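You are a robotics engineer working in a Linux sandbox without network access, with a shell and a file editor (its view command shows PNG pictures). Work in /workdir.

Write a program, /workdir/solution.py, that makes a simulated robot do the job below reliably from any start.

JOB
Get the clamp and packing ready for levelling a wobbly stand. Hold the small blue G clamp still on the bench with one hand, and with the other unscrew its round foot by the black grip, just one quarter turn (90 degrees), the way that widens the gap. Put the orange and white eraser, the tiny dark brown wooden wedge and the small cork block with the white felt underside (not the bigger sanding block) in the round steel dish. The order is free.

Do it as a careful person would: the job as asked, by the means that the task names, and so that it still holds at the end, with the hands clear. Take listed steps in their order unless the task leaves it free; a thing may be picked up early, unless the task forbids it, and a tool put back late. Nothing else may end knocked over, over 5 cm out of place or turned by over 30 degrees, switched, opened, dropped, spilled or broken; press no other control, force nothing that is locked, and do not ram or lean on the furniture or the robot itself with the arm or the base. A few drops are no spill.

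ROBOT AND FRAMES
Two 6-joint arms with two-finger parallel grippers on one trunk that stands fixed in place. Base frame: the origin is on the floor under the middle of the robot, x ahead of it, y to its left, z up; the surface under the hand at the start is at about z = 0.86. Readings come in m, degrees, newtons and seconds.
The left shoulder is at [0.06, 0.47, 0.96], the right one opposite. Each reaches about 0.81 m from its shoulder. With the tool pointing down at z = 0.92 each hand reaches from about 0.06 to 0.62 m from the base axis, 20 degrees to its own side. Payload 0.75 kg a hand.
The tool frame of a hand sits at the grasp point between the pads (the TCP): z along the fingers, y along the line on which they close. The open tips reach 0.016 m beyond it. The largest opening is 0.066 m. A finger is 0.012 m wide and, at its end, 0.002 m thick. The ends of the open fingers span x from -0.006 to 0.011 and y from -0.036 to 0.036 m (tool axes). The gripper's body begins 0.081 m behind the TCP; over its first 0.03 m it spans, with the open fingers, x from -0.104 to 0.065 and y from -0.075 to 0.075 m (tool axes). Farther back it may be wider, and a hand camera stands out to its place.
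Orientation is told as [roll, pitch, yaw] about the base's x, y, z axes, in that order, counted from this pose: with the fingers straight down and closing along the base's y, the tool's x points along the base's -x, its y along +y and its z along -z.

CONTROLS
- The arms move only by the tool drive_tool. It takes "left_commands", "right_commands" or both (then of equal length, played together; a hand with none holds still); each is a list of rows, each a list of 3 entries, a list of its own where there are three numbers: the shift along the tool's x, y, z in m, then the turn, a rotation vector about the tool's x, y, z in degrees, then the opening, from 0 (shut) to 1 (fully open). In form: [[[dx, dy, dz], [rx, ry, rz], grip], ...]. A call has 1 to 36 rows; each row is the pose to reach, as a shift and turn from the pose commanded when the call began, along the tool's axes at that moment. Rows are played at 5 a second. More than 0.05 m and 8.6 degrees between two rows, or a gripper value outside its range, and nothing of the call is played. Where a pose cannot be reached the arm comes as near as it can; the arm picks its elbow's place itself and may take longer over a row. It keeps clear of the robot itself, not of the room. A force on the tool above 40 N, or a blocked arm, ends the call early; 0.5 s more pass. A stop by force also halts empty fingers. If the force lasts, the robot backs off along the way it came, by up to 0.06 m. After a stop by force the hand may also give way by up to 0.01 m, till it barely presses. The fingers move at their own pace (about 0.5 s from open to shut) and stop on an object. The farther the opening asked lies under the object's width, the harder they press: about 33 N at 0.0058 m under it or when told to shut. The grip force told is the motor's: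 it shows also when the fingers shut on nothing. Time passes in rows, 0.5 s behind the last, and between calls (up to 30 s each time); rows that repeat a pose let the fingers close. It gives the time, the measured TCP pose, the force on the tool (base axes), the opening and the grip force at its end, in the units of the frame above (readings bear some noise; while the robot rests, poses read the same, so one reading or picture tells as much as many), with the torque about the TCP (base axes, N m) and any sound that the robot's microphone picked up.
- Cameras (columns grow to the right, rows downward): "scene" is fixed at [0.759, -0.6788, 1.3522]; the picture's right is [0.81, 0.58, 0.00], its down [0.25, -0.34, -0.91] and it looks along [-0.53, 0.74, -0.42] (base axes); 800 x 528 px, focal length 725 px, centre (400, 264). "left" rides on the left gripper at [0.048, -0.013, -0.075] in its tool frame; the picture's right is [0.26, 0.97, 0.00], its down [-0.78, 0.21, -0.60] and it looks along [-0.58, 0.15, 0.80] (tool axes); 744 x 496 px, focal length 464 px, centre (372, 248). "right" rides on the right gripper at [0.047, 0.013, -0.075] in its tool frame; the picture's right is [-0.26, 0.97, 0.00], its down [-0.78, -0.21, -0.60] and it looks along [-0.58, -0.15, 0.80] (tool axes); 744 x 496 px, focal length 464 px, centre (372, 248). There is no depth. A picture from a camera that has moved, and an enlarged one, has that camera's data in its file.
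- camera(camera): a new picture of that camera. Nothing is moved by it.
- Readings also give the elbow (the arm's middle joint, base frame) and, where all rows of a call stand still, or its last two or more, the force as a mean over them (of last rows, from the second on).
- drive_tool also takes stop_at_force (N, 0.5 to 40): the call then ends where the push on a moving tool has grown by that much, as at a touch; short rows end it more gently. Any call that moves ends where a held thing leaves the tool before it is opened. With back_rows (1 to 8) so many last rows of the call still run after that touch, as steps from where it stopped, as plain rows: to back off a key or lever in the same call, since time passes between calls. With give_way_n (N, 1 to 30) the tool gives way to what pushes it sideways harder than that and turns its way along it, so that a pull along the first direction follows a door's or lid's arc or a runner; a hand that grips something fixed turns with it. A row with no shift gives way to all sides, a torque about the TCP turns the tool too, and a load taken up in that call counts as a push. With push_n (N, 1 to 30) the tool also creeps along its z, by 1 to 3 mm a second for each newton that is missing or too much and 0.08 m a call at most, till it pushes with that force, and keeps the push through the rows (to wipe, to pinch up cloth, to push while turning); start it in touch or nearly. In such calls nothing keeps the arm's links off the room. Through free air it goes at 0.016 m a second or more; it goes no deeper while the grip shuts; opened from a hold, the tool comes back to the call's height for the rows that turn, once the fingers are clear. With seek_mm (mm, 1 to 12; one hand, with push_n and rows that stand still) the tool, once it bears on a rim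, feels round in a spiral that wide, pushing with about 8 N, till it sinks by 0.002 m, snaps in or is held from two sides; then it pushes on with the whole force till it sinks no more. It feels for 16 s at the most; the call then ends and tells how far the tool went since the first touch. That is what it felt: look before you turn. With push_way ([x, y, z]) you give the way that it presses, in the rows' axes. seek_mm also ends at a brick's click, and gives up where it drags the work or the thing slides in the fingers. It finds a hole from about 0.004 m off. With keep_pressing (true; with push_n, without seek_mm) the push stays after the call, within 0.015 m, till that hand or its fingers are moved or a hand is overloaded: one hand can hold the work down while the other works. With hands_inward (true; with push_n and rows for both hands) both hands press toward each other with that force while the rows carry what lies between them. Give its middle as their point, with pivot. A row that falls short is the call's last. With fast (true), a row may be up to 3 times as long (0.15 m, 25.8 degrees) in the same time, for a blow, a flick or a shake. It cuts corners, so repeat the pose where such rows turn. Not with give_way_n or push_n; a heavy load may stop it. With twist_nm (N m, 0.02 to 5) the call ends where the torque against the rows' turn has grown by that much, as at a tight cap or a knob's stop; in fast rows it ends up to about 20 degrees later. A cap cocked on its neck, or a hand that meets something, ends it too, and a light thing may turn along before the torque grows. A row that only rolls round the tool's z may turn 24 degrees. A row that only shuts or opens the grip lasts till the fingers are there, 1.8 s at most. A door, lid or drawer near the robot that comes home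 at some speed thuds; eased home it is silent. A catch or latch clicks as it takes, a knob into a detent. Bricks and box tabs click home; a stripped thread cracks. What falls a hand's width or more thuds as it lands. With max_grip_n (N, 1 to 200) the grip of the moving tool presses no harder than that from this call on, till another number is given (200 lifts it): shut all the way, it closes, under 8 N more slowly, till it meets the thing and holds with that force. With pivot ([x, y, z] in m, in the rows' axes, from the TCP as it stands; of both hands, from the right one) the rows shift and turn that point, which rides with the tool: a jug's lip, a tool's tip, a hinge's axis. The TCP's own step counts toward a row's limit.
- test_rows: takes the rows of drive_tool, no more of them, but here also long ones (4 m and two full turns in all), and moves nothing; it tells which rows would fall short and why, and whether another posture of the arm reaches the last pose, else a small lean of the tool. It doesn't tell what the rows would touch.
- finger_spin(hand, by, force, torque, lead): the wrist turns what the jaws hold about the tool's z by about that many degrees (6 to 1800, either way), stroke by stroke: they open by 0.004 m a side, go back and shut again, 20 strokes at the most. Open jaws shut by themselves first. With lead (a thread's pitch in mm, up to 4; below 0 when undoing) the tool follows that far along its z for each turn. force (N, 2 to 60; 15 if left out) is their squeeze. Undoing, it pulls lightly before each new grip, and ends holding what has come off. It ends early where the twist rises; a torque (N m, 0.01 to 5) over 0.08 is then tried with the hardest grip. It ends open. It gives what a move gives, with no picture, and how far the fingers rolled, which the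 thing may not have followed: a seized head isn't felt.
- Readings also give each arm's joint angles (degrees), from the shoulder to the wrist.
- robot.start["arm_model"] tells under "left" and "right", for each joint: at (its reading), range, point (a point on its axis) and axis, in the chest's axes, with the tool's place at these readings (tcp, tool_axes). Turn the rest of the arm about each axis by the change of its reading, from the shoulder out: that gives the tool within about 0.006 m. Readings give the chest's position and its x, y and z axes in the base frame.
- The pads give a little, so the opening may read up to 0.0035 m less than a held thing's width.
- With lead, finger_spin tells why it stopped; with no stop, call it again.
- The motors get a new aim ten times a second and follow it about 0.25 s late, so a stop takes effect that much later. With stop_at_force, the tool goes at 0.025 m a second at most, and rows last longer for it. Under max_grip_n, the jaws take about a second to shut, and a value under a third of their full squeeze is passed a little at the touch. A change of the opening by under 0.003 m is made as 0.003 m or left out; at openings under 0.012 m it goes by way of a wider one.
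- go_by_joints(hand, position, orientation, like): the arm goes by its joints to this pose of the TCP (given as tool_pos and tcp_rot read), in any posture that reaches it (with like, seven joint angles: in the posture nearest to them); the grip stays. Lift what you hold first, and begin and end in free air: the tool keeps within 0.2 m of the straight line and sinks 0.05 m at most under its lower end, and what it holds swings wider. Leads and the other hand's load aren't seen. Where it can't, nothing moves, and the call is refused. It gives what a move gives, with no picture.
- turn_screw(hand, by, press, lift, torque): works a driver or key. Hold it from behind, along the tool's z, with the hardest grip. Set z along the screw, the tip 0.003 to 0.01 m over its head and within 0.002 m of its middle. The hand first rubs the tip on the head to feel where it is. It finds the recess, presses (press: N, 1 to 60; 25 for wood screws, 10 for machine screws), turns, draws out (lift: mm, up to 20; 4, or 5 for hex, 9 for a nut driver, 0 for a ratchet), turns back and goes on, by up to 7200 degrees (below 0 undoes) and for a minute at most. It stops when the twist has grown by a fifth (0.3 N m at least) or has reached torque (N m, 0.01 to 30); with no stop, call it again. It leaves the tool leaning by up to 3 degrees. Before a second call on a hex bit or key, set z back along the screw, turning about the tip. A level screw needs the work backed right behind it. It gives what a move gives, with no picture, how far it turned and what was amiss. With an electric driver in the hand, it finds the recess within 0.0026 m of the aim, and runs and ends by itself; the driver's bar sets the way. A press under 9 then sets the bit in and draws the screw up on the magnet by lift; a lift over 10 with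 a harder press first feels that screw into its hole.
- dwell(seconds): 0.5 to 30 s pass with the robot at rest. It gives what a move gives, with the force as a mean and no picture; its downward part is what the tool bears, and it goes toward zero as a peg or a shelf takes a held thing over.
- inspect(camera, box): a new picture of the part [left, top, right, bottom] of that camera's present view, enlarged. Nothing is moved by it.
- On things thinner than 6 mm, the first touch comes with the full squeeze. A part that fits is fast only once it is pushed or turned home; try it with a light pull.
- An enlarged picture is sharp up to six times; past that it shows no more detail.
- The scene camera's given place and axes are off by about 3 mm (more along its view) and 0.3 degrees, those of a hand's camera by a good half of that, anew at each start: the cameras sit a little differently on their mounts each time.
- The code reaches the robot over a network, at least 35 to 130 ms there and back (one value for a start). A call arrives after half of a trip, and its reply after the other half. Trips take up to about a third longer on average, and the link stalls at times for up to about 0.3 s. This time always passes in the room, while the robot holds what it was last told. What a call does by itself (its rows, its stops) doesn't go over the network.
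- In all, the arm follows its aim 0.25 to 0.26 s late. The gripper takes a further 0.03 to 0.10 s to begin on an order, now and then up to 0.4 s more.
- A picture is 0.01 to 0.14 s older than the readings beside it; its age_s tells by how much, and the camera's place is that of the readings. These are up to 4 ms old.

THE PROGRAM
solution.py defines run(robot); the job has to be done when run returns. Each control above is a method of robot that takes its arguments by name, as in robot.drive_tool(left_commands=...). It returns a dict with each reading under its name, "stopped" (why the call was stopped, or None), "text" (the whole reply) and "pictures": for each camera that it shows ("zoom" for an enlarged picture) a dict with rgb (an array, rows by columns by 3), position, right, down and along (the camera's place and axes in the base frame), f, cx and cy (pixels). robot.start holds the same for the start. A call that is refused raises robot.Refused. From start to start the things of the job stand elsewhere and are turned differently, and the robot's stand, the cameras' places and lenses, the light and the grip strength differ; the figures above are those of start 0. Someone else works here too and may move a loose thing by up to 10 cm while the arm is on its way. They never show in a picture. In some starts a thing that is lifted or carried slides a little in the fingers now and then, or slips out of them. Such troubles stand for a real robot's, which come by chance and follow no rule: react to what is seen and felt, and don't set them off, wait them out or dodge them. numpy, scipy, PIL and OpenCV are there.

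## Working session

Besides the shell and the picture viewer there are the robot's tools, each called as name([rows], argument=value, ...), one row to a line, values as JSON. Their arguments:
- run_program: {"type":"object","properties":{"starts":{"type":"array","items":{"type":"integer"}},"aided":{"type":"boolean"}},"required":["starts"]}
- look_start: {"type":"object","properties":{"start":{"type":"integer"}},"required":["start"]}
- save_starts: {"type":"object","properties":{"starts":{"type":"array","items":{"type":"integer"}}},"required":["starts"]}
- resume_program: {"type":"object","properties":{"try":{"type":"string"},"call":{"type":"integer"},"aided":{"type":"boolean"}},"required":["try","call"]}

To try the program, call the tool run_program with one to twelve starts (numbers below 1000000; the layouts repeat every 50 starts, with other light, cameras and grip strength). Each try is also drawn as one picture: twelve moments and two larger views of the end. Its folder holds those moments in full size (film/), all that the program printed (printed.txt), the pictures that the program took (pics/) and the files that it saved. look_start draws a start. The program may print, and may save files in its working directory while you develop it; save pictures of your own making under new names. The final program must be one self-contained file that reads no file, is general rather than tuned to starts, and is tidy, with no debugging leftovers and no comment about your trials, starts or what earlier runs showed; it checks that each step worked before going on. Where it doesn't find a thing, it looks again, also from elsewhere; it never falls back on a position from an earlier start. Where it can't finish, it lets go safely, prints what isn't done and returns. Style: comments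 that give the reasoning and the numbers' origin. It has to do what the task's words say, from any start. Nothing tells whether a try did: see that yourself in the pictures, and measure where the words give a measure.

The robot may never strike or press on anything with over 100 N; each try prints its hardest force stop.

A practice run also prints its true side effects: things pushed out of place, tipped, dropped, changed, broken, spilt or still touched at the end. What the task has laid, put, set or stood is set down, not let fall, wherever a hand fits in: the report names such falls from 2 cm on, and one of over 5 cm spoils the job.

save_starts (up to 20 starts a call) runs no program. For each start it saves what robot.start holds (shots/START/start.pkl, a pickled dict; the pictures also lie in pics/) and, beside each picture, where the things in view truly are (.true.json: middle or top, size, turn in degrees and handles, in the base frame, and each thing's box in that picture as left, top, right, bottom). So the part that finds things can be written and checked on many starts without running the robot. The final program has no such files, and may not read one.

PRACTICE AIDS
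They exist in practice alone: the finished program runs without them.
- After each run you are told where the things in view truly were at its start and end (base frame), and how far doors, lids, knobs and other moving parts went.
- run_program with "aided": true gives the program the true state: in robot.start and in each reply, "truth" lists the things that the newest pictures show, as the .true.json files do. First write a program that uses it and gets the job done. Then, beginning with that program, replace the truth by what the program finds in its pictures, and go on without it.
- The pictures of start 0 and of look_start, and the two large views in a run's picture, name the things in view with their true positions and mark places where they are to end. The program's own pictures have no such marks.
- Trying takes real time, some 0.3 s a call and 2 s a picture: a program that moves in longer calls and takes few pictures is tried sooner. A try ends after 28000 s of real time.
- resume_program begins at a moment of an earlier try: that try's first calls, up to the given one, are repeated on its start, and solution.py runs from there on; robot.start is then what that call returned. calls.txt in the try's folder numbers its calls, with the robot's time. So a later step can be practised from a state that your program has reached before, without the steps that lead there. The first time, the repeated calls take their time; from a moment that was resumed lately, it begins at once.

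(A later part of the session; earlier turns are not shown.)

run_program(starts=[35,36,37,38,39,40,41,42,43,44], aided=false)

```text
start 35: the program ran to its end; ended at 289 s after 185 calls; force stops 0; side effects: none; picture: runs/027_start35/film.png
truly, at the start (base frame, m): small G clamp middle [0.398, 0.001, 0.872], turned -86.0 degrees; small G clamp screw middle [0.38, -0.096, 0.872], turned to 0.0 degrees (shut -4320.0, open 2880.0); eraser middle [0.59, 0.159, 0.866], turned -124.0 degrees; steel parts dish middle [0.543, 0.034, 0.881], turned 2.0 degrees; mahogany wedge middle [0.355, 0.152, 0.87], turned -62.0 degrees; felt-faced cork rubbing block middle [0.342, -0.194, 0.876], turned -138.0 degrees; small G clamp pad middle [0.373, -0.002, 0.872], slid to 0.0 (shut -0.036, open 0.024); maple headstock veneer middle [0.595, -0.22, 0.861], turned -93.0 degrees; middle bench drawer middle [0.453, -0.2, 0.731], slid to 0.0 (shut 0.0, open 0.34)
truly, at the end (base frame, m): small G clamp middle [0.399, 0.007, 0.872], turned -85.0 degrees; small G clamp screw middle [0.383, -0.092, 0.872], turned to 90.9 degrees (shut -4320.0, open 2880.0); eraser middle [0.541, -0.004, 0.88], turned -179.0 degrees; steel parts dish middle [0.543, 0.034, 0.881], turned 2.0 degrees; mahogany wedge middle [0.578, 0.045, 0.884], turned -60.0 degrees; felt-faced cork rubbing block middle [0.525, 0.042, 0.89], turned -155.0 degrees; slotted rosewood fingerboard middle [0.31, 0.55, 0.863], turned -90.0 degrees; maple headstock veneer middle [0.595, -0.22, 0.861], turned -93.0 degrees; cavity cover template middle [0.544, -0.65, 0.862], turned -90.0 degrees; vernier caliper middle [0.562, -0.642, 0.866], turned -106.0 degrees
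truly, parts that move: small G clamp screw turns from -4320 (shut) to 2880 (open) degrees: 0 at the start, -0.4 to 90.9 on the way, 90.9 at the end; small G clamp pad slides from -36 (shut) to 24 (open) mm: 0 at the start, 0 to 0.8 on the way, 0.8 at the end; middle bench drawer slides from 0 (shut) to 340 (open) mm: 0 at the start, 0 to 0 on the way, 0 at the end; left bench drawer slides from 0 (shut) to 340 (open) mm: 0 at the start, 0 to 0 on the way, 0 at the end; winder speed dial turns from 0 (shut) to 180 (open) degrees: 0 at the start, 0 to 0 on the way, 0 at the end; counter reset key slides from 0 (shut) to 2 (open) mm: -0 at the start, -0 to -0 on the way, -0 at the end; glue pot dial turns from 0 (shut) to 180 (open) degrees: 0 at the start, 0 to 0 on the way, 0 at the end; caliper slider slides from 0 (shut) to 110 (open) mm: -0 at the start, -0 to -0 on the way, -0 at the end

start 36: the program ran to its end; ended at 312 s after 198 calls; force stops 0; side effects: none; picture: runs/027_start36/film.png
truly, at the start (base frame, m): small G clamp middle [0.415, 0.012, 0.872], turned -90.0 degrees; small G clamp screw middle [0.39, -0.084, 0.872], turned to 0.0 degrees (shut -4320.0, open 2880.0); eraser middle [0.607, 0.144, 0.866], turned -162.0 degrees; steel parts dish middle [0.539, 0.014, 0.881], turned -179.0 degrees; mahogany wedge middle [0.372, 0.266, 0.87], turned -83.0 degrees; felt-faced cork rubbing block middle [0.284, -0.231, 0.876], turned 130.0 degrees; small G clamp pad middle [0.39, 0.011, 0.872], slid to 0.0 (shut -0.036, open 0.024); maple headstock veneer middle [0.595, -0.22, 0.861], turned -93.0 degrees; middle bench drawer middle [0.453, -0.2, 0.731], slid to 0.0 (shut 0.0, open 0.34)
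truly, at the end (base frame, m): small G clamp middle [0.417, 0.009, 0.872], turned -89.0 degrees; small G clamp screw middle [0.394, -0.088, 0.872], turned to 90.7 degrees (shut -4320.0, open 2880.0); eraser middle [0.523, -0.021, 0.88], turned 156.0 degrees; steel parts dish middle [0.539, 0.014, 0.881], turned -179.0 degrees; mahogany wedge middle [0.577, 0.007, 0.884], turned -84.0 degrees; felt-faced cork rubbing block middle [0.538, 0.03, 0.89], turned 65.0 degrees; slotted rosewood fingerboard middle [0.31, 0.55, 0.863], turned -90.0 degrees; mahogany block middle [0.6, 0.51, 0.872], turned -116.0 degrees; maple headstock veneer middle [0.595, -0.22, 0.861], turned -93.0 degrees; cavity cover template middle [0.545, -0.65, 0.862], turned -90.0 degrees; vernier caliper middle [0.562, -0.642, 0.866], turned -106.0 degrees; black pickup bobbin middle [0.67, 0.38, 0.867], turned -74.0 degrees; maple block middle [0.595, 0.65, 0.872], turned -73.0 degrees
truly, parts that move: small G clamp screw turns from -4320 (shut) to 2880 (open) degrees: 0 at the start, 0 to 90.7 on the way, 90.7 at the end; small G clamp pad slides from -36 (shut) to 24 (open) mm: 0 at the start, 0 to 0.8 on the way, 0.8 at the end; middle bench drawer slides from 0 (shut) to 340 (open) mm: 0 at the start, 0 to 0 on the way, 0 at the end; left bench drawer slides from 0 (shut) to 340 (open) mm: 0 at the start, 0 to 0 on the way, 0 at the end; winder speed dial turns from 0 (shut) to 180 (open) degrees: 0 at the start, 0 to 0 on the way, 0 at the end; counter reset key slides from 0 (shut) to 2 (open) mm: -0 at the start, -0 to -0 on the way, -0 at the end; glue pot dial turns from 0 (shut) to 180 (open) degrees: 0 at the start, 0 to 0 on the way, 0 at the end; caliper slider slides from 0 (shut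) to 110 (open) mm: -0 at the start, -0 to -0 on the way, -0 at the end
the cork block has moved

start 37: the program ran to its end; ended at 277 s after 177 calls; force stops 4, the hardest at 40 N; side effects: none; picture: runs/027_start37/film.png
truly, at the start (base frame, m): small G clamp middle [0.415, 0.012, 0.872], turned -90.0 degrees; small G clamp screw middle [0.39, -0.084, 0.872], turned to 0.0 degrees (shut -4320.0, open 2880.0); eraser middle [0.655, 0.109, 0.866], turned 165.0 degrees; steel parts dish middle [0.55, -0.01, 0.881], turned -90.0 degrees; mahogany wedge middle [0.392, 0.134, 0.87], turned 33.0 degrees; felt-faced cork rubbing block middle [0.477, -0.218, 0.876], turned 152.0 degrees; small G clamp pad middle [0.39, 0.011, 0.872], slid to 0.0 (shut -0.036, open 0.024); maple headstock veneer middle [0.595, -0.22, 0.861], turned -93.0 degrees
truly, at the end (base frame, m): small G clamp middle [0.415, 0.012, 0.872], turned -90.0 degrees; small G clamp screw middle [0.391, -0.084, 0.872], turned to 89.4 degrees (shut -4320.0, open 2880.0); eraser middle [0.587, -0.012, 0.88], turned 97.0 degrees; steel parts dish middle [0.55, -0.01, 0.881], turned -90.0 degrees; mahogany wedge middle [0.549, -0.046, 0.884], turned -5.0 degrees; felt-faced cork rubbing block middle [0.539, 0.009, 0.89], turned -95.0 degrees; slotted rosewood fingerboard middle [0.31, 0.55, 0.863], turned -90.0 degrees; caliper slider middle [0.584, -0.589, 0.867], slid to -0.0 (shut 0.0, open 0.11); cavity cover template middle [0.545, -0.65, 0.862], turned -90.0 degrees; maple headstock veneer middle [0.595, -0.22, 0.861], turned -93.0 degrees; vernier caliper middle [0.562, -0.642, 0.866], turned -106.0 degrees
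truly, parts that move: small G clamp screw turns from -4320 (shut) to 2880 (open) degrees: 0 at the start, -0.9 to 89.4 on the way, 89.4 at the end; small G clamp pad slides from -36 (shut) to 24 (open) mm: 0 at the start, 0 to 0.7 on the way, 0.7 at the end; left bench drawer slides from 0 (shut) to 340 (open) mm: 0 at the start, 0 to 0 on the way, 0 at the end; caliper slider slides from 0 (shut) to 110 (open) mm: -0 at the start, -0 to -0 on the way, -0 at the end; counter reset key slides from 0 (shut) to 2 (open) mm: -0 at the start, -0 to -0 on the way, -0 at the end; glue pot dial turns from 0 (shut) to 180 (open) degrees: 0 at the start, 0 to 0 on the way, 0 at the end; winder speed dial turns from 0 (shut) to 180 (open) degrees: 0 at the start, 0 to 0 on the way, 0 at the end; winder platter turns from 0 (shut) to 360 (open) degrees: 0 at the start, 0 to 0 on the way, 0 at the end

start 38: the program ran to its end; ended at 319 s after 182 calls; force stops 0; side effects: none; picture: runs/027_start38/film.png
truly, at the start (base frame, m): small G clamp middle [0.365, 0.062, 0.872], turned -90.0 degrees; small G clamp screw middle [0.34, -0.034, 0.872], turned to 0.0 degrees (shut -4320.0, open 2880.0); eraser middle [0.651, 0.165, 0.866], turned -146.0 degrees; steel parts dish middle [0.496, 0.024, 0.881], turned -2.0 degrees; mahogany wedge middle [0.358, 0.209, 0.87], turned -95.0 degrees; felt-faced cork rubbing block middle [0.32, -0.194, 0.876], turned -155.0 degrees; small G clamp pad middle [0.34, 0.061, 0.872], slid to 0.0 (shut -0.036, open 0.024); maple headstock veneer middle [0.545, -0.17, 0.861], turned -93.0 degrees; sponge middle [0.64, 0.06, 0.876]; glue brush middle [0.65, -0.13, 0.867], turned -77.0 degrees
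truly, at the end (base frame, m): small G clamp middle [0.367, 0.061, 0.872], turned -88.0 degrees; small G clamp screw middle [0.345, -0.036, 0.872], turned to 90.5 degrees (shut -4320.0, open 2880.0); eraser middle [0.478, -0.004, 0.88], turned 152.0 degrees; steel parts dish middle [0.496, 0.024, 0.881], turned -2.0 degrees; mahogany wedge middle [0.521, 0.008, 0.884], turned 153.0 degrees; felt-faced cork rubbing block middle [0.488, 0.05, 0.89], turned -170.0 degrees; slotted rosewood fingerboard middle [0.26, 0.6, 0.863], turned -90.0 degrees; caliper slider middle [0.534, -0.539, 0.867], slid to -0.0 (shut 0.0, open 0.11); cavity cover template middle [0.494, -0.6, 0.862], turned -90.0 degrees; vernier caliper middle [0.512, -0.592, 0.866], turned -106.0 degrees; black pickup bobbin middle [0.62, 0.43, 0.867], turned -74.0 degrees; maple headstock veneer middle [0.545, -0.17, 0.861], turned -93.0 degrees; small G clamp pad middle [0.342, 0.059, 0.872], slid to 0.0008 (shut -0.036, open 0.024); test box level knob middle [0.601, -0.628, 0.903], turned to 0.0 degrees (shut 0.0, open 270.0); sanding block middle [0.65, 0.3, 0.875], turned -63.0 degrees; pickup test box middle [0.588, -0.653, 0.88], turned -122.0 degrees
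truly, parts that move: small G clamp screw turns from -4320 (shut) to 2880 (open) degrees: 0 at the start, 0 to 90.5 on the way, 90.5 at the end; small G clamp pad slides from -36 (shut) to 24 (open) mm: 0 at the start, 0 to 0.8 on the way, 0.8 at the end; caliper slider slides from 0 (shut) to 110 (open) mm: -0 at the start, -0 to -0 on the way, -0 at the end; glue pot dial turns from 0 (shut) to 180 (open) degrees: 0 at the start, 0 to 0 on the way, 0 at the end; winder speed dial turns from 0 (shut) to 180 (open) degrees: 0 at the start, 0 to 0 on the way, 0 at the end; counter reset key slides from 0 (shut) to 2 (open) mm: -0 at the start, -0 to -0 on the way, -0 at the end; winder platter turns from 0 (shut) to 360 (open) degrees: 0 at the start, 0 to 0 on the way, 0 at the end; test box level knob turns from 0 (shut) to 270 (open) degrees: 0 at the start, 0 to 0 on the way, 0 at the end

start 39: the program ran to its end; ended at 266 s after 172 calls; force stops 2, the hardest at 40 N; side effects: none; picture: runs/027_start39/film.png
truly, at the start (base frame, m): small G clamp middle [0.415, 0.012, 0.872], turned -90.0 degrees; small G clamp screw middle [0.39, -0.084, 0.872], turned to 0.0 degrees (shut -4320.0, open 2880.0); eraser middle [0.587, 0.135, 0.866], turned 59.0 degrees; steel parts dish middle [0.55, -0.01, 0.881], turned -90.0 degrees; mahogany wedge middle [0.487, 0.315, 0.87], turned -63.0 degrees; felt-faced cork rubbing block middle [0.432, -0.199, 0.876], turned 53.0 degrees; small G clamp pad middle [0.39, 0.011, 0.872], slid to 0.0 (shut -0.036, open 0.024); maple headstock veneer middle [0.595, -0.22, 0.861], turned -93.0 degrees; middle bench drawer middle [0.453, -0.2, 0.731], slid to 0.0 (shut 0.0, open 0.34)
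truly, at the end (base frame, m): small G clamp middle [0.417, 0.014, 0.872], turned -89.0 degrees; small G clamp screw middle [0.394, -0.083, 0.872], turned to 91.7 degrees (shut -4320.0, open 2880.0); eraser middle [0.527, -0.035, 0.88], turned 152.0 degrees; steel parts dish middle [0.55, -0.01, 0.881], turned -90.0 degrees; mahogany wedge middle [0.586, -0.008, 0.884], turned -82.0 degrees; felt-faced cork rubbing block middle [0.541, 0.011, 0.89], turned 61.0 degrees; slotted rosewood fingerboard middle [0.31, 0.55, 0.863], turned -90.0 degrees; maple headstock veneer middle [0.595, -0.22, 0.861], turned -93.0 degrees; cavity cover template middle [0.544, -0.65, 0.862], turned -90.0 degrees; vernier caliper middle [0.562, -0.642, 0.866], turned -106.0 degrees; black pickup bobbin middle [0.67, 0.38, 0.867], turned -74.0 degrees
truly, parts that move: small G clamp screw turns from -4320 (shut) to 2880 (open) degrees: 0 at the start, 0 to 91.7 on the way, 91.7 at the end; small G clamp pad slides from -36 (shut) to 24 (open) mm: 0 at the start, 0 to 0.8 on the way, 0.8 at the end; middle bench drawer slides from 0 (shut) to 340 (open) mm: 0 at the start, 0 to 0 on the way, 0 at the end; left bench drawer slides from 0 (shut) to 340 (open) mm: 0 at the start, 0 to 0 on the way, 0 at the end; glue pot dial turns from 0 (shut) to 180 (open) degrees: 0 at the start, 0 to 0 on the way, 0 at the end; caliper slider slides from 0 (shut) to 110 (open) mm: -0 at the start, -0 to -0 on the way, -0 at the end; winder speed dial turns from 0 (shut) to 180 (open) degrees: 0 at the start, 0 to 0 on the way, 0 at the end; polarity switch turns from -28 (shut) to 28 (open) degrees: -28 at the start, -28 to -28 on the way, -28 at the end

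start 40: the program ran to its end; ended at 288 s after 180 calls; force stops 0; side effects: none; picture: runs/027_start40/film.png
truly, at the start (base frame, m): small G clamp middle [0.466, 0.021, 0.872], turned -95.0 degrees; small G clamp screw middle [0.433, -0.072, 0.872], turned to 0.0 degrees (shut -4320.0, open 2880.0); eraser middle [0.656, 0.199, 0.866], turned 97.0 degrees; steel parts dish middle [0.6, -0.01, 0.881], turned -90.0 degrees; mahogany wedge middle [0.373, 0.225, 0.87], turned -134.0 degrees; felt-faced cork rubbing block middle [0.368, -0.059, 0.876], turned 54.0 degrees; small G clamp pad middle [0.441, 0.022, 0.872], slid to 0.0 (shut -0.036, open 0.024); middle bench drawer middle [0.503, -0.2, 0.731], slid to 0.0 (shut 0.0, open 0.34)
truly, at the end (base frame, m): small G clamp middle [0.466, 0.021, 0.872], turned -95.0 degrees; small G clamp screw middle [0.433, -0.073, 0.872], turned to 89.4 degrees (shut -4320.0, open 2880.0); eraser middle [0.585, -0.041, 0.88], turned 158.0 degrees; steel parts dish middle [0.6, -0.01, 0.881], turned -90.0 degrees; mahogany wedge middle [0.635, 0.002, 0.884], turned -62.0 degrees; felt-faced cork rubbing block middle [0.591, 0.01, 0.89], turned 83.0 degrees; slotted rosewood fingerboard middle [0.36, 0.55, 0.863], turned -90.0 degrees; mahogany block middle [0.65, 0.51, 0.872], turned -116.0 degrees; cavity cover template middle [0.594, -0.65, 0.862], turned -90.0 degrees
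truly, parts that move: small G clamp screw turns from -4320 (shut) to 2880 (open) degrees: 0 at the start, -0.1 to 89.4 on the way, 89.4 at the end; small G clamp pad slides from -36 (shut) to 24 (open) mm: 0 at the start, 0 to 0.7 on the way, 0.7 at the end; middle bench drawer slides from 0 (shut) to 340 (open) mm: 0 at the start, 0 to 0 on the way, 0 at the end; left bench drawer slides from 0 (shut) to 340 (open) mm: 0 at the start, 0 to 0 on the way, 0 at the end; winder speed dial turns from 0 (shut) to 180 (open) degrees: 0 at the start, 0 to 0 on the way, 0 at the end; counter reset key slides from 0 (shut) to 2 (open) mm: -0 at the start, -0 to -0 on the way, -0 at the end; glue pot dial turns from 0 (shut) to 180 (open) degrees: 0 at the start, 0 to 0 on the way, 0 at the end
the wedge is out of sight

start 41: the program ran to its end; ended at 292 s after 195 calls; force stops 7, the hardest at 40 N; side effects: none; picture: runs/027_start41/film.png
truly, at the start (base frame, m): small G clamp middle [0.415, 0.062, 0.872], turned -90.0 degrees; small G clamp screw middle [0.39, -0.034, 0.872], turned to 0.0 degrees (shut -4320.0, open 2880.0); eraser middle [0.656, 0.189, 0.866], turned 87.0 degrees; steel parts dish middle [0.55, 0.04, 0.881], turned -90.0 degrees; mahogany wedge middle [0.394, 0.192, 0.87], turned -1.0 degrees; felt-faced cork rubbing block middle [0.466, -0.116, 0.876], turned -8.0 degrees; small G clamp pad middle [0.39, 0.061, 0.872], slid to 0.0 (shut -0.036, open 0.024); maple headstock veneer middle [0.595, -0.17, 0.861], turned -93.0 degrees
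truly, at the end (base frame, m): small G clamp middle [0.417, 0.059, 0.872], turned -91.0 degrees; small G clamp screw middle [0.391, -0.037, 0.872], turned to 89.8 degrees (shut -4320.0, open 2880.0); eraser middle [0.573, 0.142, 0.88], turned 146.0 degrees; steel parts dish middle [0.553, 0.112, 0.881], turned -98.0 degrees; mahogany wedge middle [0.57, 0.086, 0.884], turned -76.0 degrees; felt-faced cork rubbing block middle [0.526, 0.116, 0.89], turned 66.0 degrees; slotted rosewood fingerboard middle [0.31, 0.6, 0.863], turned -90.0 degrees; caliper slider middle [0.584, -0.539, 0.867], slid to -0.0 (shut 0.0, open 0.11); cavity cover template middle [0.544, -0.6, 0.862], turned -90.0 degrees; vernier caliper middle [0.562, -0.592, 0.866], turned -106.0 degrees; mahogany block middle [0.6, 0.56, 0.872], turned -116.0 degrees; small G clamp pad middle [0.392, 0.058, 0.872], slid to 0.0007 (shut -0.036, open 0.024); black pickup bobbin middle [0.67, 0.43, 0.867], turned -74.0 degrees; maple headstock veneer middle [0.595, -0.17, 0.861], turned -93.0 degrees
truly, parts that move: small G clamp screw turns from -4320 (shut) to 2880 (open) degrees: 0 at the start, 0 to 89.8 on the way, 89.8 at the end; small G clamp pad slides from -36 (shut) to 24 (open) mm: 0 at the start, 0 to 0.7 on the way, 0.7 at the end; left bench drawer slides from 0 (shut) to 340 (open) mm: 0 at the start, 0 to 0 on the way, 0 at the end; counter reset key slides from 0 (shut) to 2 (open) mm: -0 at the start, -0 to -0 on the way, -0 at the end; winder speed dial turns from 0 (shut) to 180 (open) degrees: 0 at the start, 0 to 0 on the way, 0 at the end; caliper slider slides from 0 (shut) to 110 (open) mm: -0 at the start, -0 to -0 on the way, -0 at the end
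the dish has moved

start 42: the program ran to its end; ended at 263 s after 172 calls; force stops 0; side effects: none; picture: runs/027_start42/film.png
truly, at the start (base frame, m): small G clamp middle [0.415, 0.012, 0.872], turned -90.0 degrees; small G clamp screw middle [0.39, -0.084, 0.872], turned to 0.0 degrees (shut -4320.0, open 2880.0); eraser middle [0.694, 0.152, 0.866], turned -21.0 degrees; steel parts dish middle [0.552, 0.024, 0.881], turned -91.0 degrees; mahogany wedge middle [0.497, 0.375, 0.87], turned 170.0 degrees; felt-faced cork rubbing block middle [0.354, -0.171, 0.876], turned -143.0 degrees; small G clamp pad middle [0.39, 0.011, 0.872], slid to 0.0 (shut -0.036, open 0.024); maple headstock veneer middle [0.595, -0.22, 0.861], turned -93.0 degrees; middle bench drawer middle [0.453, -0.2, 0.731], slid to 0.0 (shut 0.0, open 0.34); slotted rosewood fingerboard middle [0.31, 0.55, 0.863], turned -90.0 degrees
truly, at the end (base frame, m): small G clamp middle [0.415, 0.009, 0.872], turned -91.0 degrees; small G clamp screw middle [0.389, -0.087, 0.872], turned to 90.3 degrees (shut -4320.0, open 2880.0); eraser middle [0.549, -0.017, 0.88], turned -4.0 degrees; steel parts dish middle [0.552, 0.024, 0.881], turned -91.0 degrees; mahogany wedge middle [0.589, 0.043, 0.884], turned 114.0 degrees; felt-faced cork rubbing block middle [0.536, 0.033, 0.89], turned -94.0 degrees; mahogany block middle [0.6, 0.51, 0.872], turned -116.0 degrees; cavity cover template middle [0.544, -0.65, 0.862], turned -90.0 degrees; maple headstock veneer middle [0.595, -0.22, 0.861], turned -93.0 degrees; vernier caliper middle [0.562, -0.642, 0.866], turned -106.0 degrees; black pickup bobbin middle [0.67, 0.38, 0.867], turned -74.0 degrees; maple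 block middle [0.595, 0.65, 0.872], turned -73.0 degrees
truly, parts that move: small G clamp screw turns from -4320 (shut) to 2880 (open) degrees: 0 at the start, -0.2 to 90.3 on the way, 90.3 at the end; small G clamp pad slides from -36 (shut) to 24 (open) mm: 0 at the start, 0 to 0.8 on the way, 0.8 at the end; middle bench drawer slides from 0 (shut) to 340 (open) mm: 0 at the start, 0 to 0 on the way, 0 at the end; left bench drawer slides from 0 (shut) to 340 (open) mm: 0 at the start, 0 to 0 on the way, 0 at the end; drill table clamp turns from 0 (shut) to 95 (open) degrees: 95 at the start, 95 to 95 on the way, 95 at the end; winder speed dial turns from 0 (shut) to 180 (open) degrees: 0 at the start, 0 to 0 on the way, 0 at the end; counter reset key slides from 0 (shut) to 2 (open) mm: -0 at the start, -0 to -0 on the way, -0 at the end; winder platter turns from 0 (shut) to 360 (open) degrees: 0 at the start, 0 to 0 on the way, 0 at the end

start 43: the program ran to its end; ended at 285 s after 171 calls; force stops 0; side effects: none; picture: runs/027_start43/film.png
truly, at the start (base frame, m): small G clamp middle [0.415, 0.012, 0.872], turned -90.0 degrees; small G clamp screw middle [0.39, -0.084, 0.872], turned to 0.0 degrees (shut -4320.0, open 2880.0); eraser middle [0.571, 0.165, 0.866], turned -95.0 degrees; steel parts dish middle [0.55, -0.01, 0.881], turned -90.0 degrees; mahogany wedge middle [0.403, 0.254, 0.87], turned 15.0 degrees; felt-faced cork rubbing block middle [0.42, -0.201, 0.876], turned -28.0 degrees; small G clamp pad middle [0.39, 0.011, 0.872], slid to 0.0 (shut -0.036, open 0.024); maple headstock veneer middle [0.595, -0.22, 0.861], turned -93.0 degrees; middle bench drawer middle [0.453, -0.2, 0.731], slid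 to 0.0 (shut 0.0, open 0.34)
truly, at the end (base frame, m): small G clamp middle [0.416, 0.012, 0.872], turned -90.0 degrees; small G clamp screw middle [0.391, -0.084, 0.872], turned to 89.6 degrees (shut -4320.0, open 2880.0); eraser middle [0.546, -0.049, 0.88], turned -3.0 degrees; steel parts dish middle [0.55, -0.01, 0.881], turned -90.0 degrees; mahogany wedge middle [0.584, -0.006, 0.884], turned -83.0 degrees; felt-faced cork rubbing block middle [0.543, 0.007, 0.89], turned -93.0 degrees; slotted rosewood fingerboard middle [0.31, 0.55, 0.863], turned -90.0 degrees; maple headstock veneer middle [0.595, -0.22, 0.861], turned -93.0 degrees; cavity cover template middle [0.544, -0.65, 0.862], turned -90.0 degrees; vernier caliper middle [0.562, -0.642, 0.866], turned -106.0 degrees; small G clamp pad middle [0.391, 0.011, 0.872], slid to 0.0007 (shut -0.036, open 0.024)
truly, parts that move: small G clamp screw turns from -4320 (shut) to 2880 (open) degrees: 0 at the start, 0 to 89.6 on the way, 89.6 at the end; small G clamp pad slides from -36 (shut) to 24 (open) mm: 0 at the start, 0 to 0.7 on the way, 0.7 at the end; middle bench drawer slides from 0 (shut) to 340 (open) mm: 0 at the start, 0 to 0 on the way, 0 at the end; left bench drawer slides from 0 (shut) to 340 (open) mm: 0 at the start, 0 to 0 on the way, 0 at the end; winder speed dial turns from 0 (shut) to 180 (open) degrees: 0 at the start, 0 to 0 on the way, 0 at the end; winder platter turns from 0 (shut) to 360 (open) degrees: 0 at the start, 0 to 0 on the way, 0 at the end; caliper slider slides from 0 (shut) to 110 (open) mm: -0 at the start, -0 to -0 on the way, -0 at the end; glue pot dial turns from 0 (shut) to 180 (open) degrees: 0 at the start, 0 to 0 on the way, 0 at the end

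start 44: the program ran to its end; ended at 320 s after 198 calls; force stops 0; side effects: none; picture: runs/027_start44/film.png
truly, at the start (base frame, m): small G clamp middle [0.415, -0.038, 0.872], turned -90.0 degrees; small G clamp screw middle [0.39, -0.134, 0.872], turned to 0.0 degrees (shut -4320.0, open 2880.0); eraser middle [0.538, 0.114, 0.866], turned -122.0 degrees; steel parts dish middle [0.55, -0.06, 0.881], turned -90.0 degrees; mahogany wedge middle [0.32, 0.186, 0.87], turned 34.0 degrees; felt-faced cork rubbing block middle [0.307, -0.168, 0.876], turned 86.0 degrees; small G clamp pad middle [0.39, -0.039, 0.872], slid to 0.0 (shut -0.036, open 0.024); maple headstock veneer middle [0.595, -0.27, 0.861], turned -93.0 degrees
truly, at the end (base frame, m): small G clamp middle [0.417, -0.04, 0.872], turned -90.0 degrees; small G clamp screw middle [0.392, -0.136, 0.872], turned to 90.4 degrees (shut -4320.0, open 2880.0); eraser middle [0.539, -0.101, 0.88], turned -11.0 degrees; steel parts dish middle [0.548, -0.061, 0.881], turned -92.0 degrees; mahogany wedge middle [0.583, -0.041, 0.884], turned 109.0 degrees; felt-faced cork rubbing block middle [0.529, -0.059, 0.89], turned 4.0 degrees; slotted rosewood fingerboard middle [0.31, 0.5, 0.863], turned -90.0 degrees; mahogany block middle [0.6, 0.46, 0.872], turned -116.0 degrees; maple headstock veneer middle [0.595, -0.27, 0.861], turned -93.0 degrees; maple block middle [0.595, 0.6, 0.872], turned -73.0 degrees; small G clamp pad middle [0.392, -0.041, 0.872], slid to 0.0008 (shut -0.036, open 0.024); caliper slider middle [0.584, -0.639, 0.867], slid to -0.0 (shut 0.0, open 0.11); black pickup bobbin middle [0.67, 0.33, 0.867], turned -74.0 degrees; cavity cover template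 middle [0.545, -0.7, 0.862], turned -90.0 degrees
truly, parts that move: small G clamp screw turns from -4320 (shut) to 2880 (open) degrees: 0 at the start, -0.3 to 94.5 on the way, 90.4 at the end; small G clamp pad slides from -36 (shut) to 24 (open) mm: 0 at the start, 0 to 0.8 on the way, 0.8 at the end; left bench drawer slides from 0 (shut) to 340 (open) mm: 0 at the start, 0 to 0 on the way, 0 at the end; middle bench drawer slides from 0 (shut) to 340 (open) mm: 0 at the start, 0 to 0 on the way, 0 at the end; winder speed dial turns from 0 (shut) to 180 (open) degrees: 0 at the start, 0 to 0 on the way, 0 at the end; caliper slider slides from 0 (shut) to 110 (open) mm: -0 at the start, -0 to -0 on the way, -0 at the end; glue pot dial turns from 0 (shut) to 180 (open) degrees: 0 at the start, 0 to 0 on the way, 0 at the end
the wedge is out of sight
```

```bash
cd /workdir; ls runs/027_start44 runs/027_start44/film; head -c 1200 runs/027_start44/calls.txt; echo; for s in 35 36 37 38 39 40 41 42 43 44; do echo "== $s: $(cat runs/027_start$s/printed.txt | tr '\n' ';')"; grep -iE "thud|slip|left the|stopped|refus|click|crack" runs/027_start$s/calls.txt | cut -c1-170; done
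```

```text
runs/027_start44:
calls.txt
film
film.png
pics
printed.txt
solution.py

runs/027_start44/film:
00_0s.png
01_25s.png
02_44s.png
03_67s.png
04_90s.png
05_111s.png
06_129s.png
07_156s.png
08_186s.png
09_231s.png
10_272s.png
11_320s.png
1 5.8 s go_by_joints
2 9.6 s drive_tool
3 10.4 s go_by_joints
4 13.2 s drive_tool
5 13.3 s camera
6 16.2 s drive_tool
7 16.2 s camera
8 19.1 s drive_tool
9 21.7 s drive_tool
10 21.8 s camera
11 25.1 s drive_tool
12 25.1 s camera
13 26.4 s drive_tool
14 26.5 s camera
15 28.6 s drive_tool
16 28.7 s camera
17 36.9 s drive_tool
18 37.0 s camera
19 37.1 s camera
20 43.8 s drive_tool
21 43.9 s camera
22 45.3 s drive_tool
23 46.9 s drive_tool
24 47.0 s camera
25 48.0 s drive_tool
26 49.6 s drive_tool
27 50.6 s drive_tool
28 52.0 s drive_tool
29 53.9 s drive_tool
30 54.0 s camera
31 60.3 s drive_tool
32 60.3 s camera
33 60.5 s camera
34 64.4 s drive_tool
35 66.6 s drive_tool
36 68.0 s drive_tool
37 69.7 s drive_tool
38 72.7 s drive_tool
39 72.8 s camera
40 76.7 s drive_tool
41 76.8 s camera
42 82.3 s drive_tool
43 82.4 s camera
44 83.6 s camera
45 88.2 s drive_tool
46 88.3 s camera
47 89.8 s drive_tool
48 91.3 s drive_tool
49 91.4 s camera
50 93.3 s drive_tool
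51 99.3 s drive_tool
52 99.4 s camera
53 103.2 s drive_tool
54 103.3 s camera
55 104.7 s drive_tool
56 104.7 s camera
57 110.7 s drive_tool
58 110.7 s camera
59 111.9 s camera
60 116.0 s drive_tool
61 116.0 s camera
62 117.5 s drive_
== 35: 
== 36: the cork block has moved;
== 37: 
== 38: 
== 39: 
== 40: the wedge is out of sight;
== 41: the dish has moved;
== 42: 
== 43: 
== 44: the wedge is out of sight;
```

View /workdir/runs/027_start44/film.png

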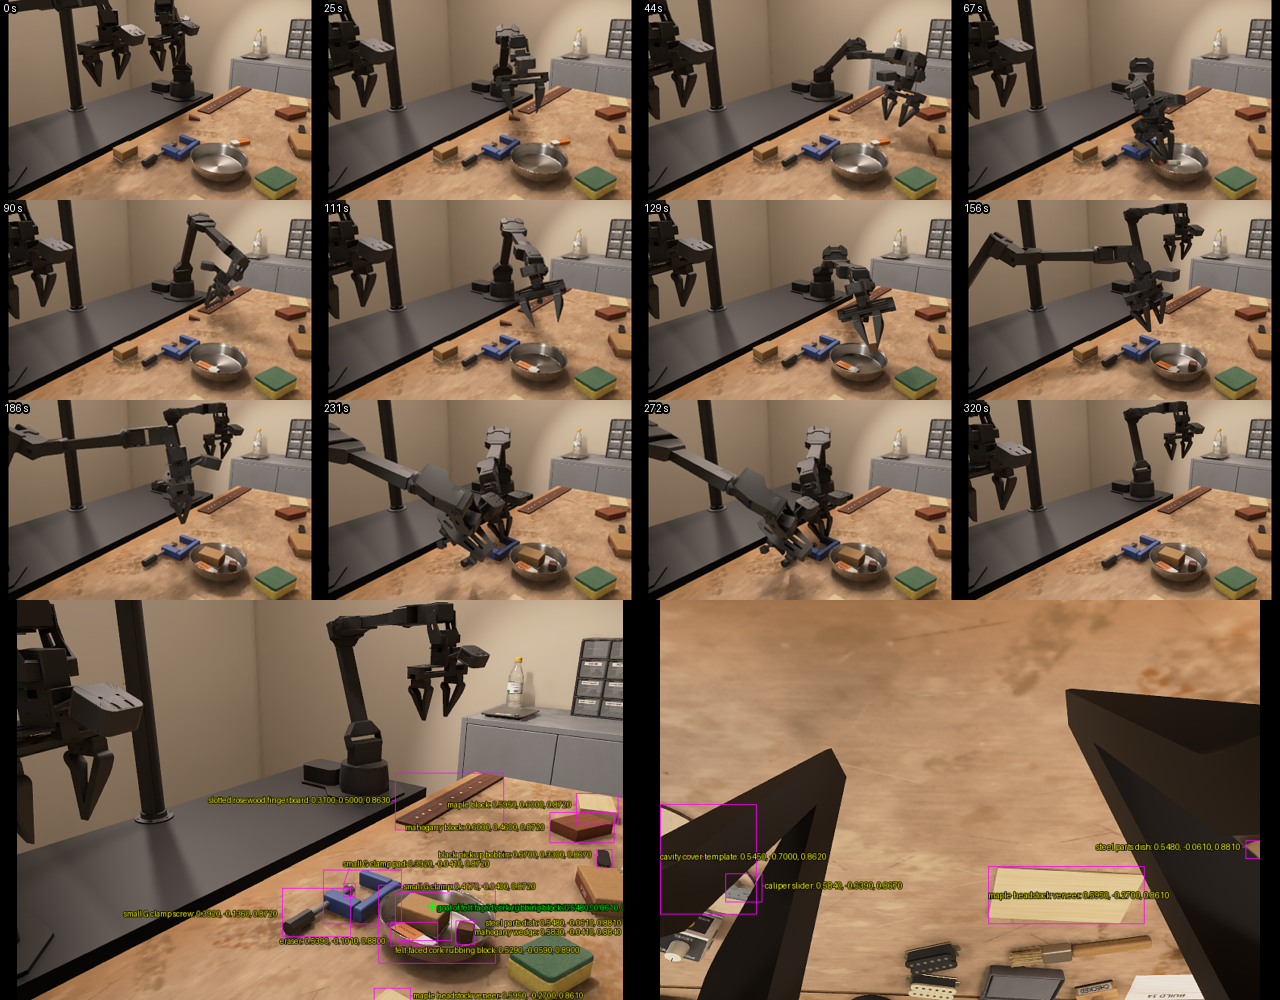

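View /workdir/runs/027_start41/film.png

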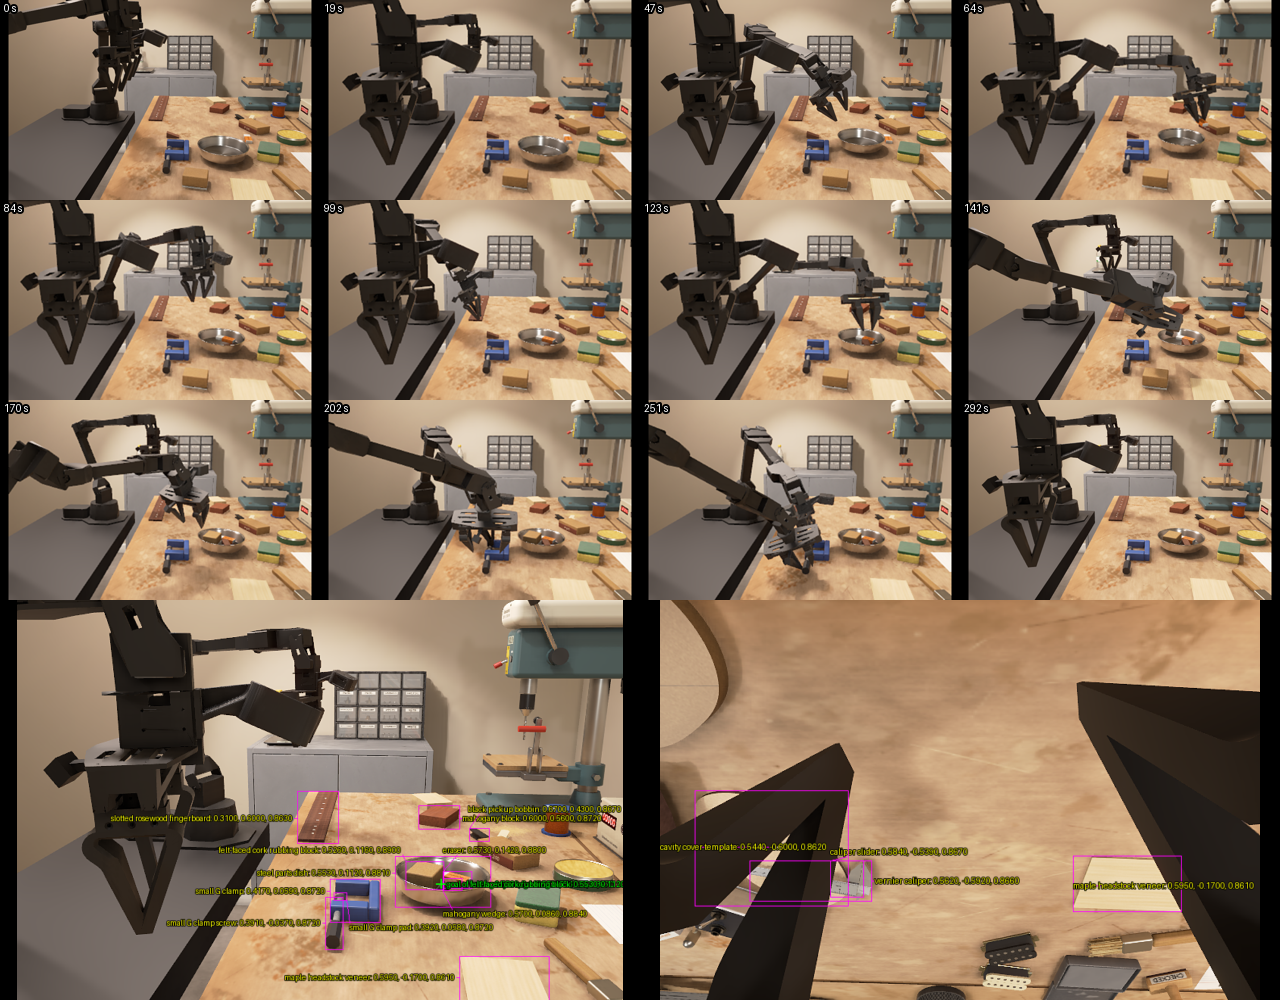

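```bash
cd /workdir; python - <<'EOF'
import glob,cv2,numpy as np
ims=[]
for s in range(35,45):
    f=sorted(glob.glob(f'runs/027_start{s}/film/*.png'))[-1]
    im=cv2.imread(f);h,w=im.shape[:2]
    im=cv2.resize(im[int(h*.45):,int(w*.3):],(480,int(480*.55*h/(.7*w))))
    cv2.putText(im,str(s),(5,20),0,0.7,(0,255,0),2);ims.append(im)
ims+=[ims[0]*0]*2
cv2.imwrite('v/ends.jpg',np.vstack([np.hstack(ims[i:i+3]) for i in range(0,12,3)]),[1,92])
EOF
```

```text
(no output)
```

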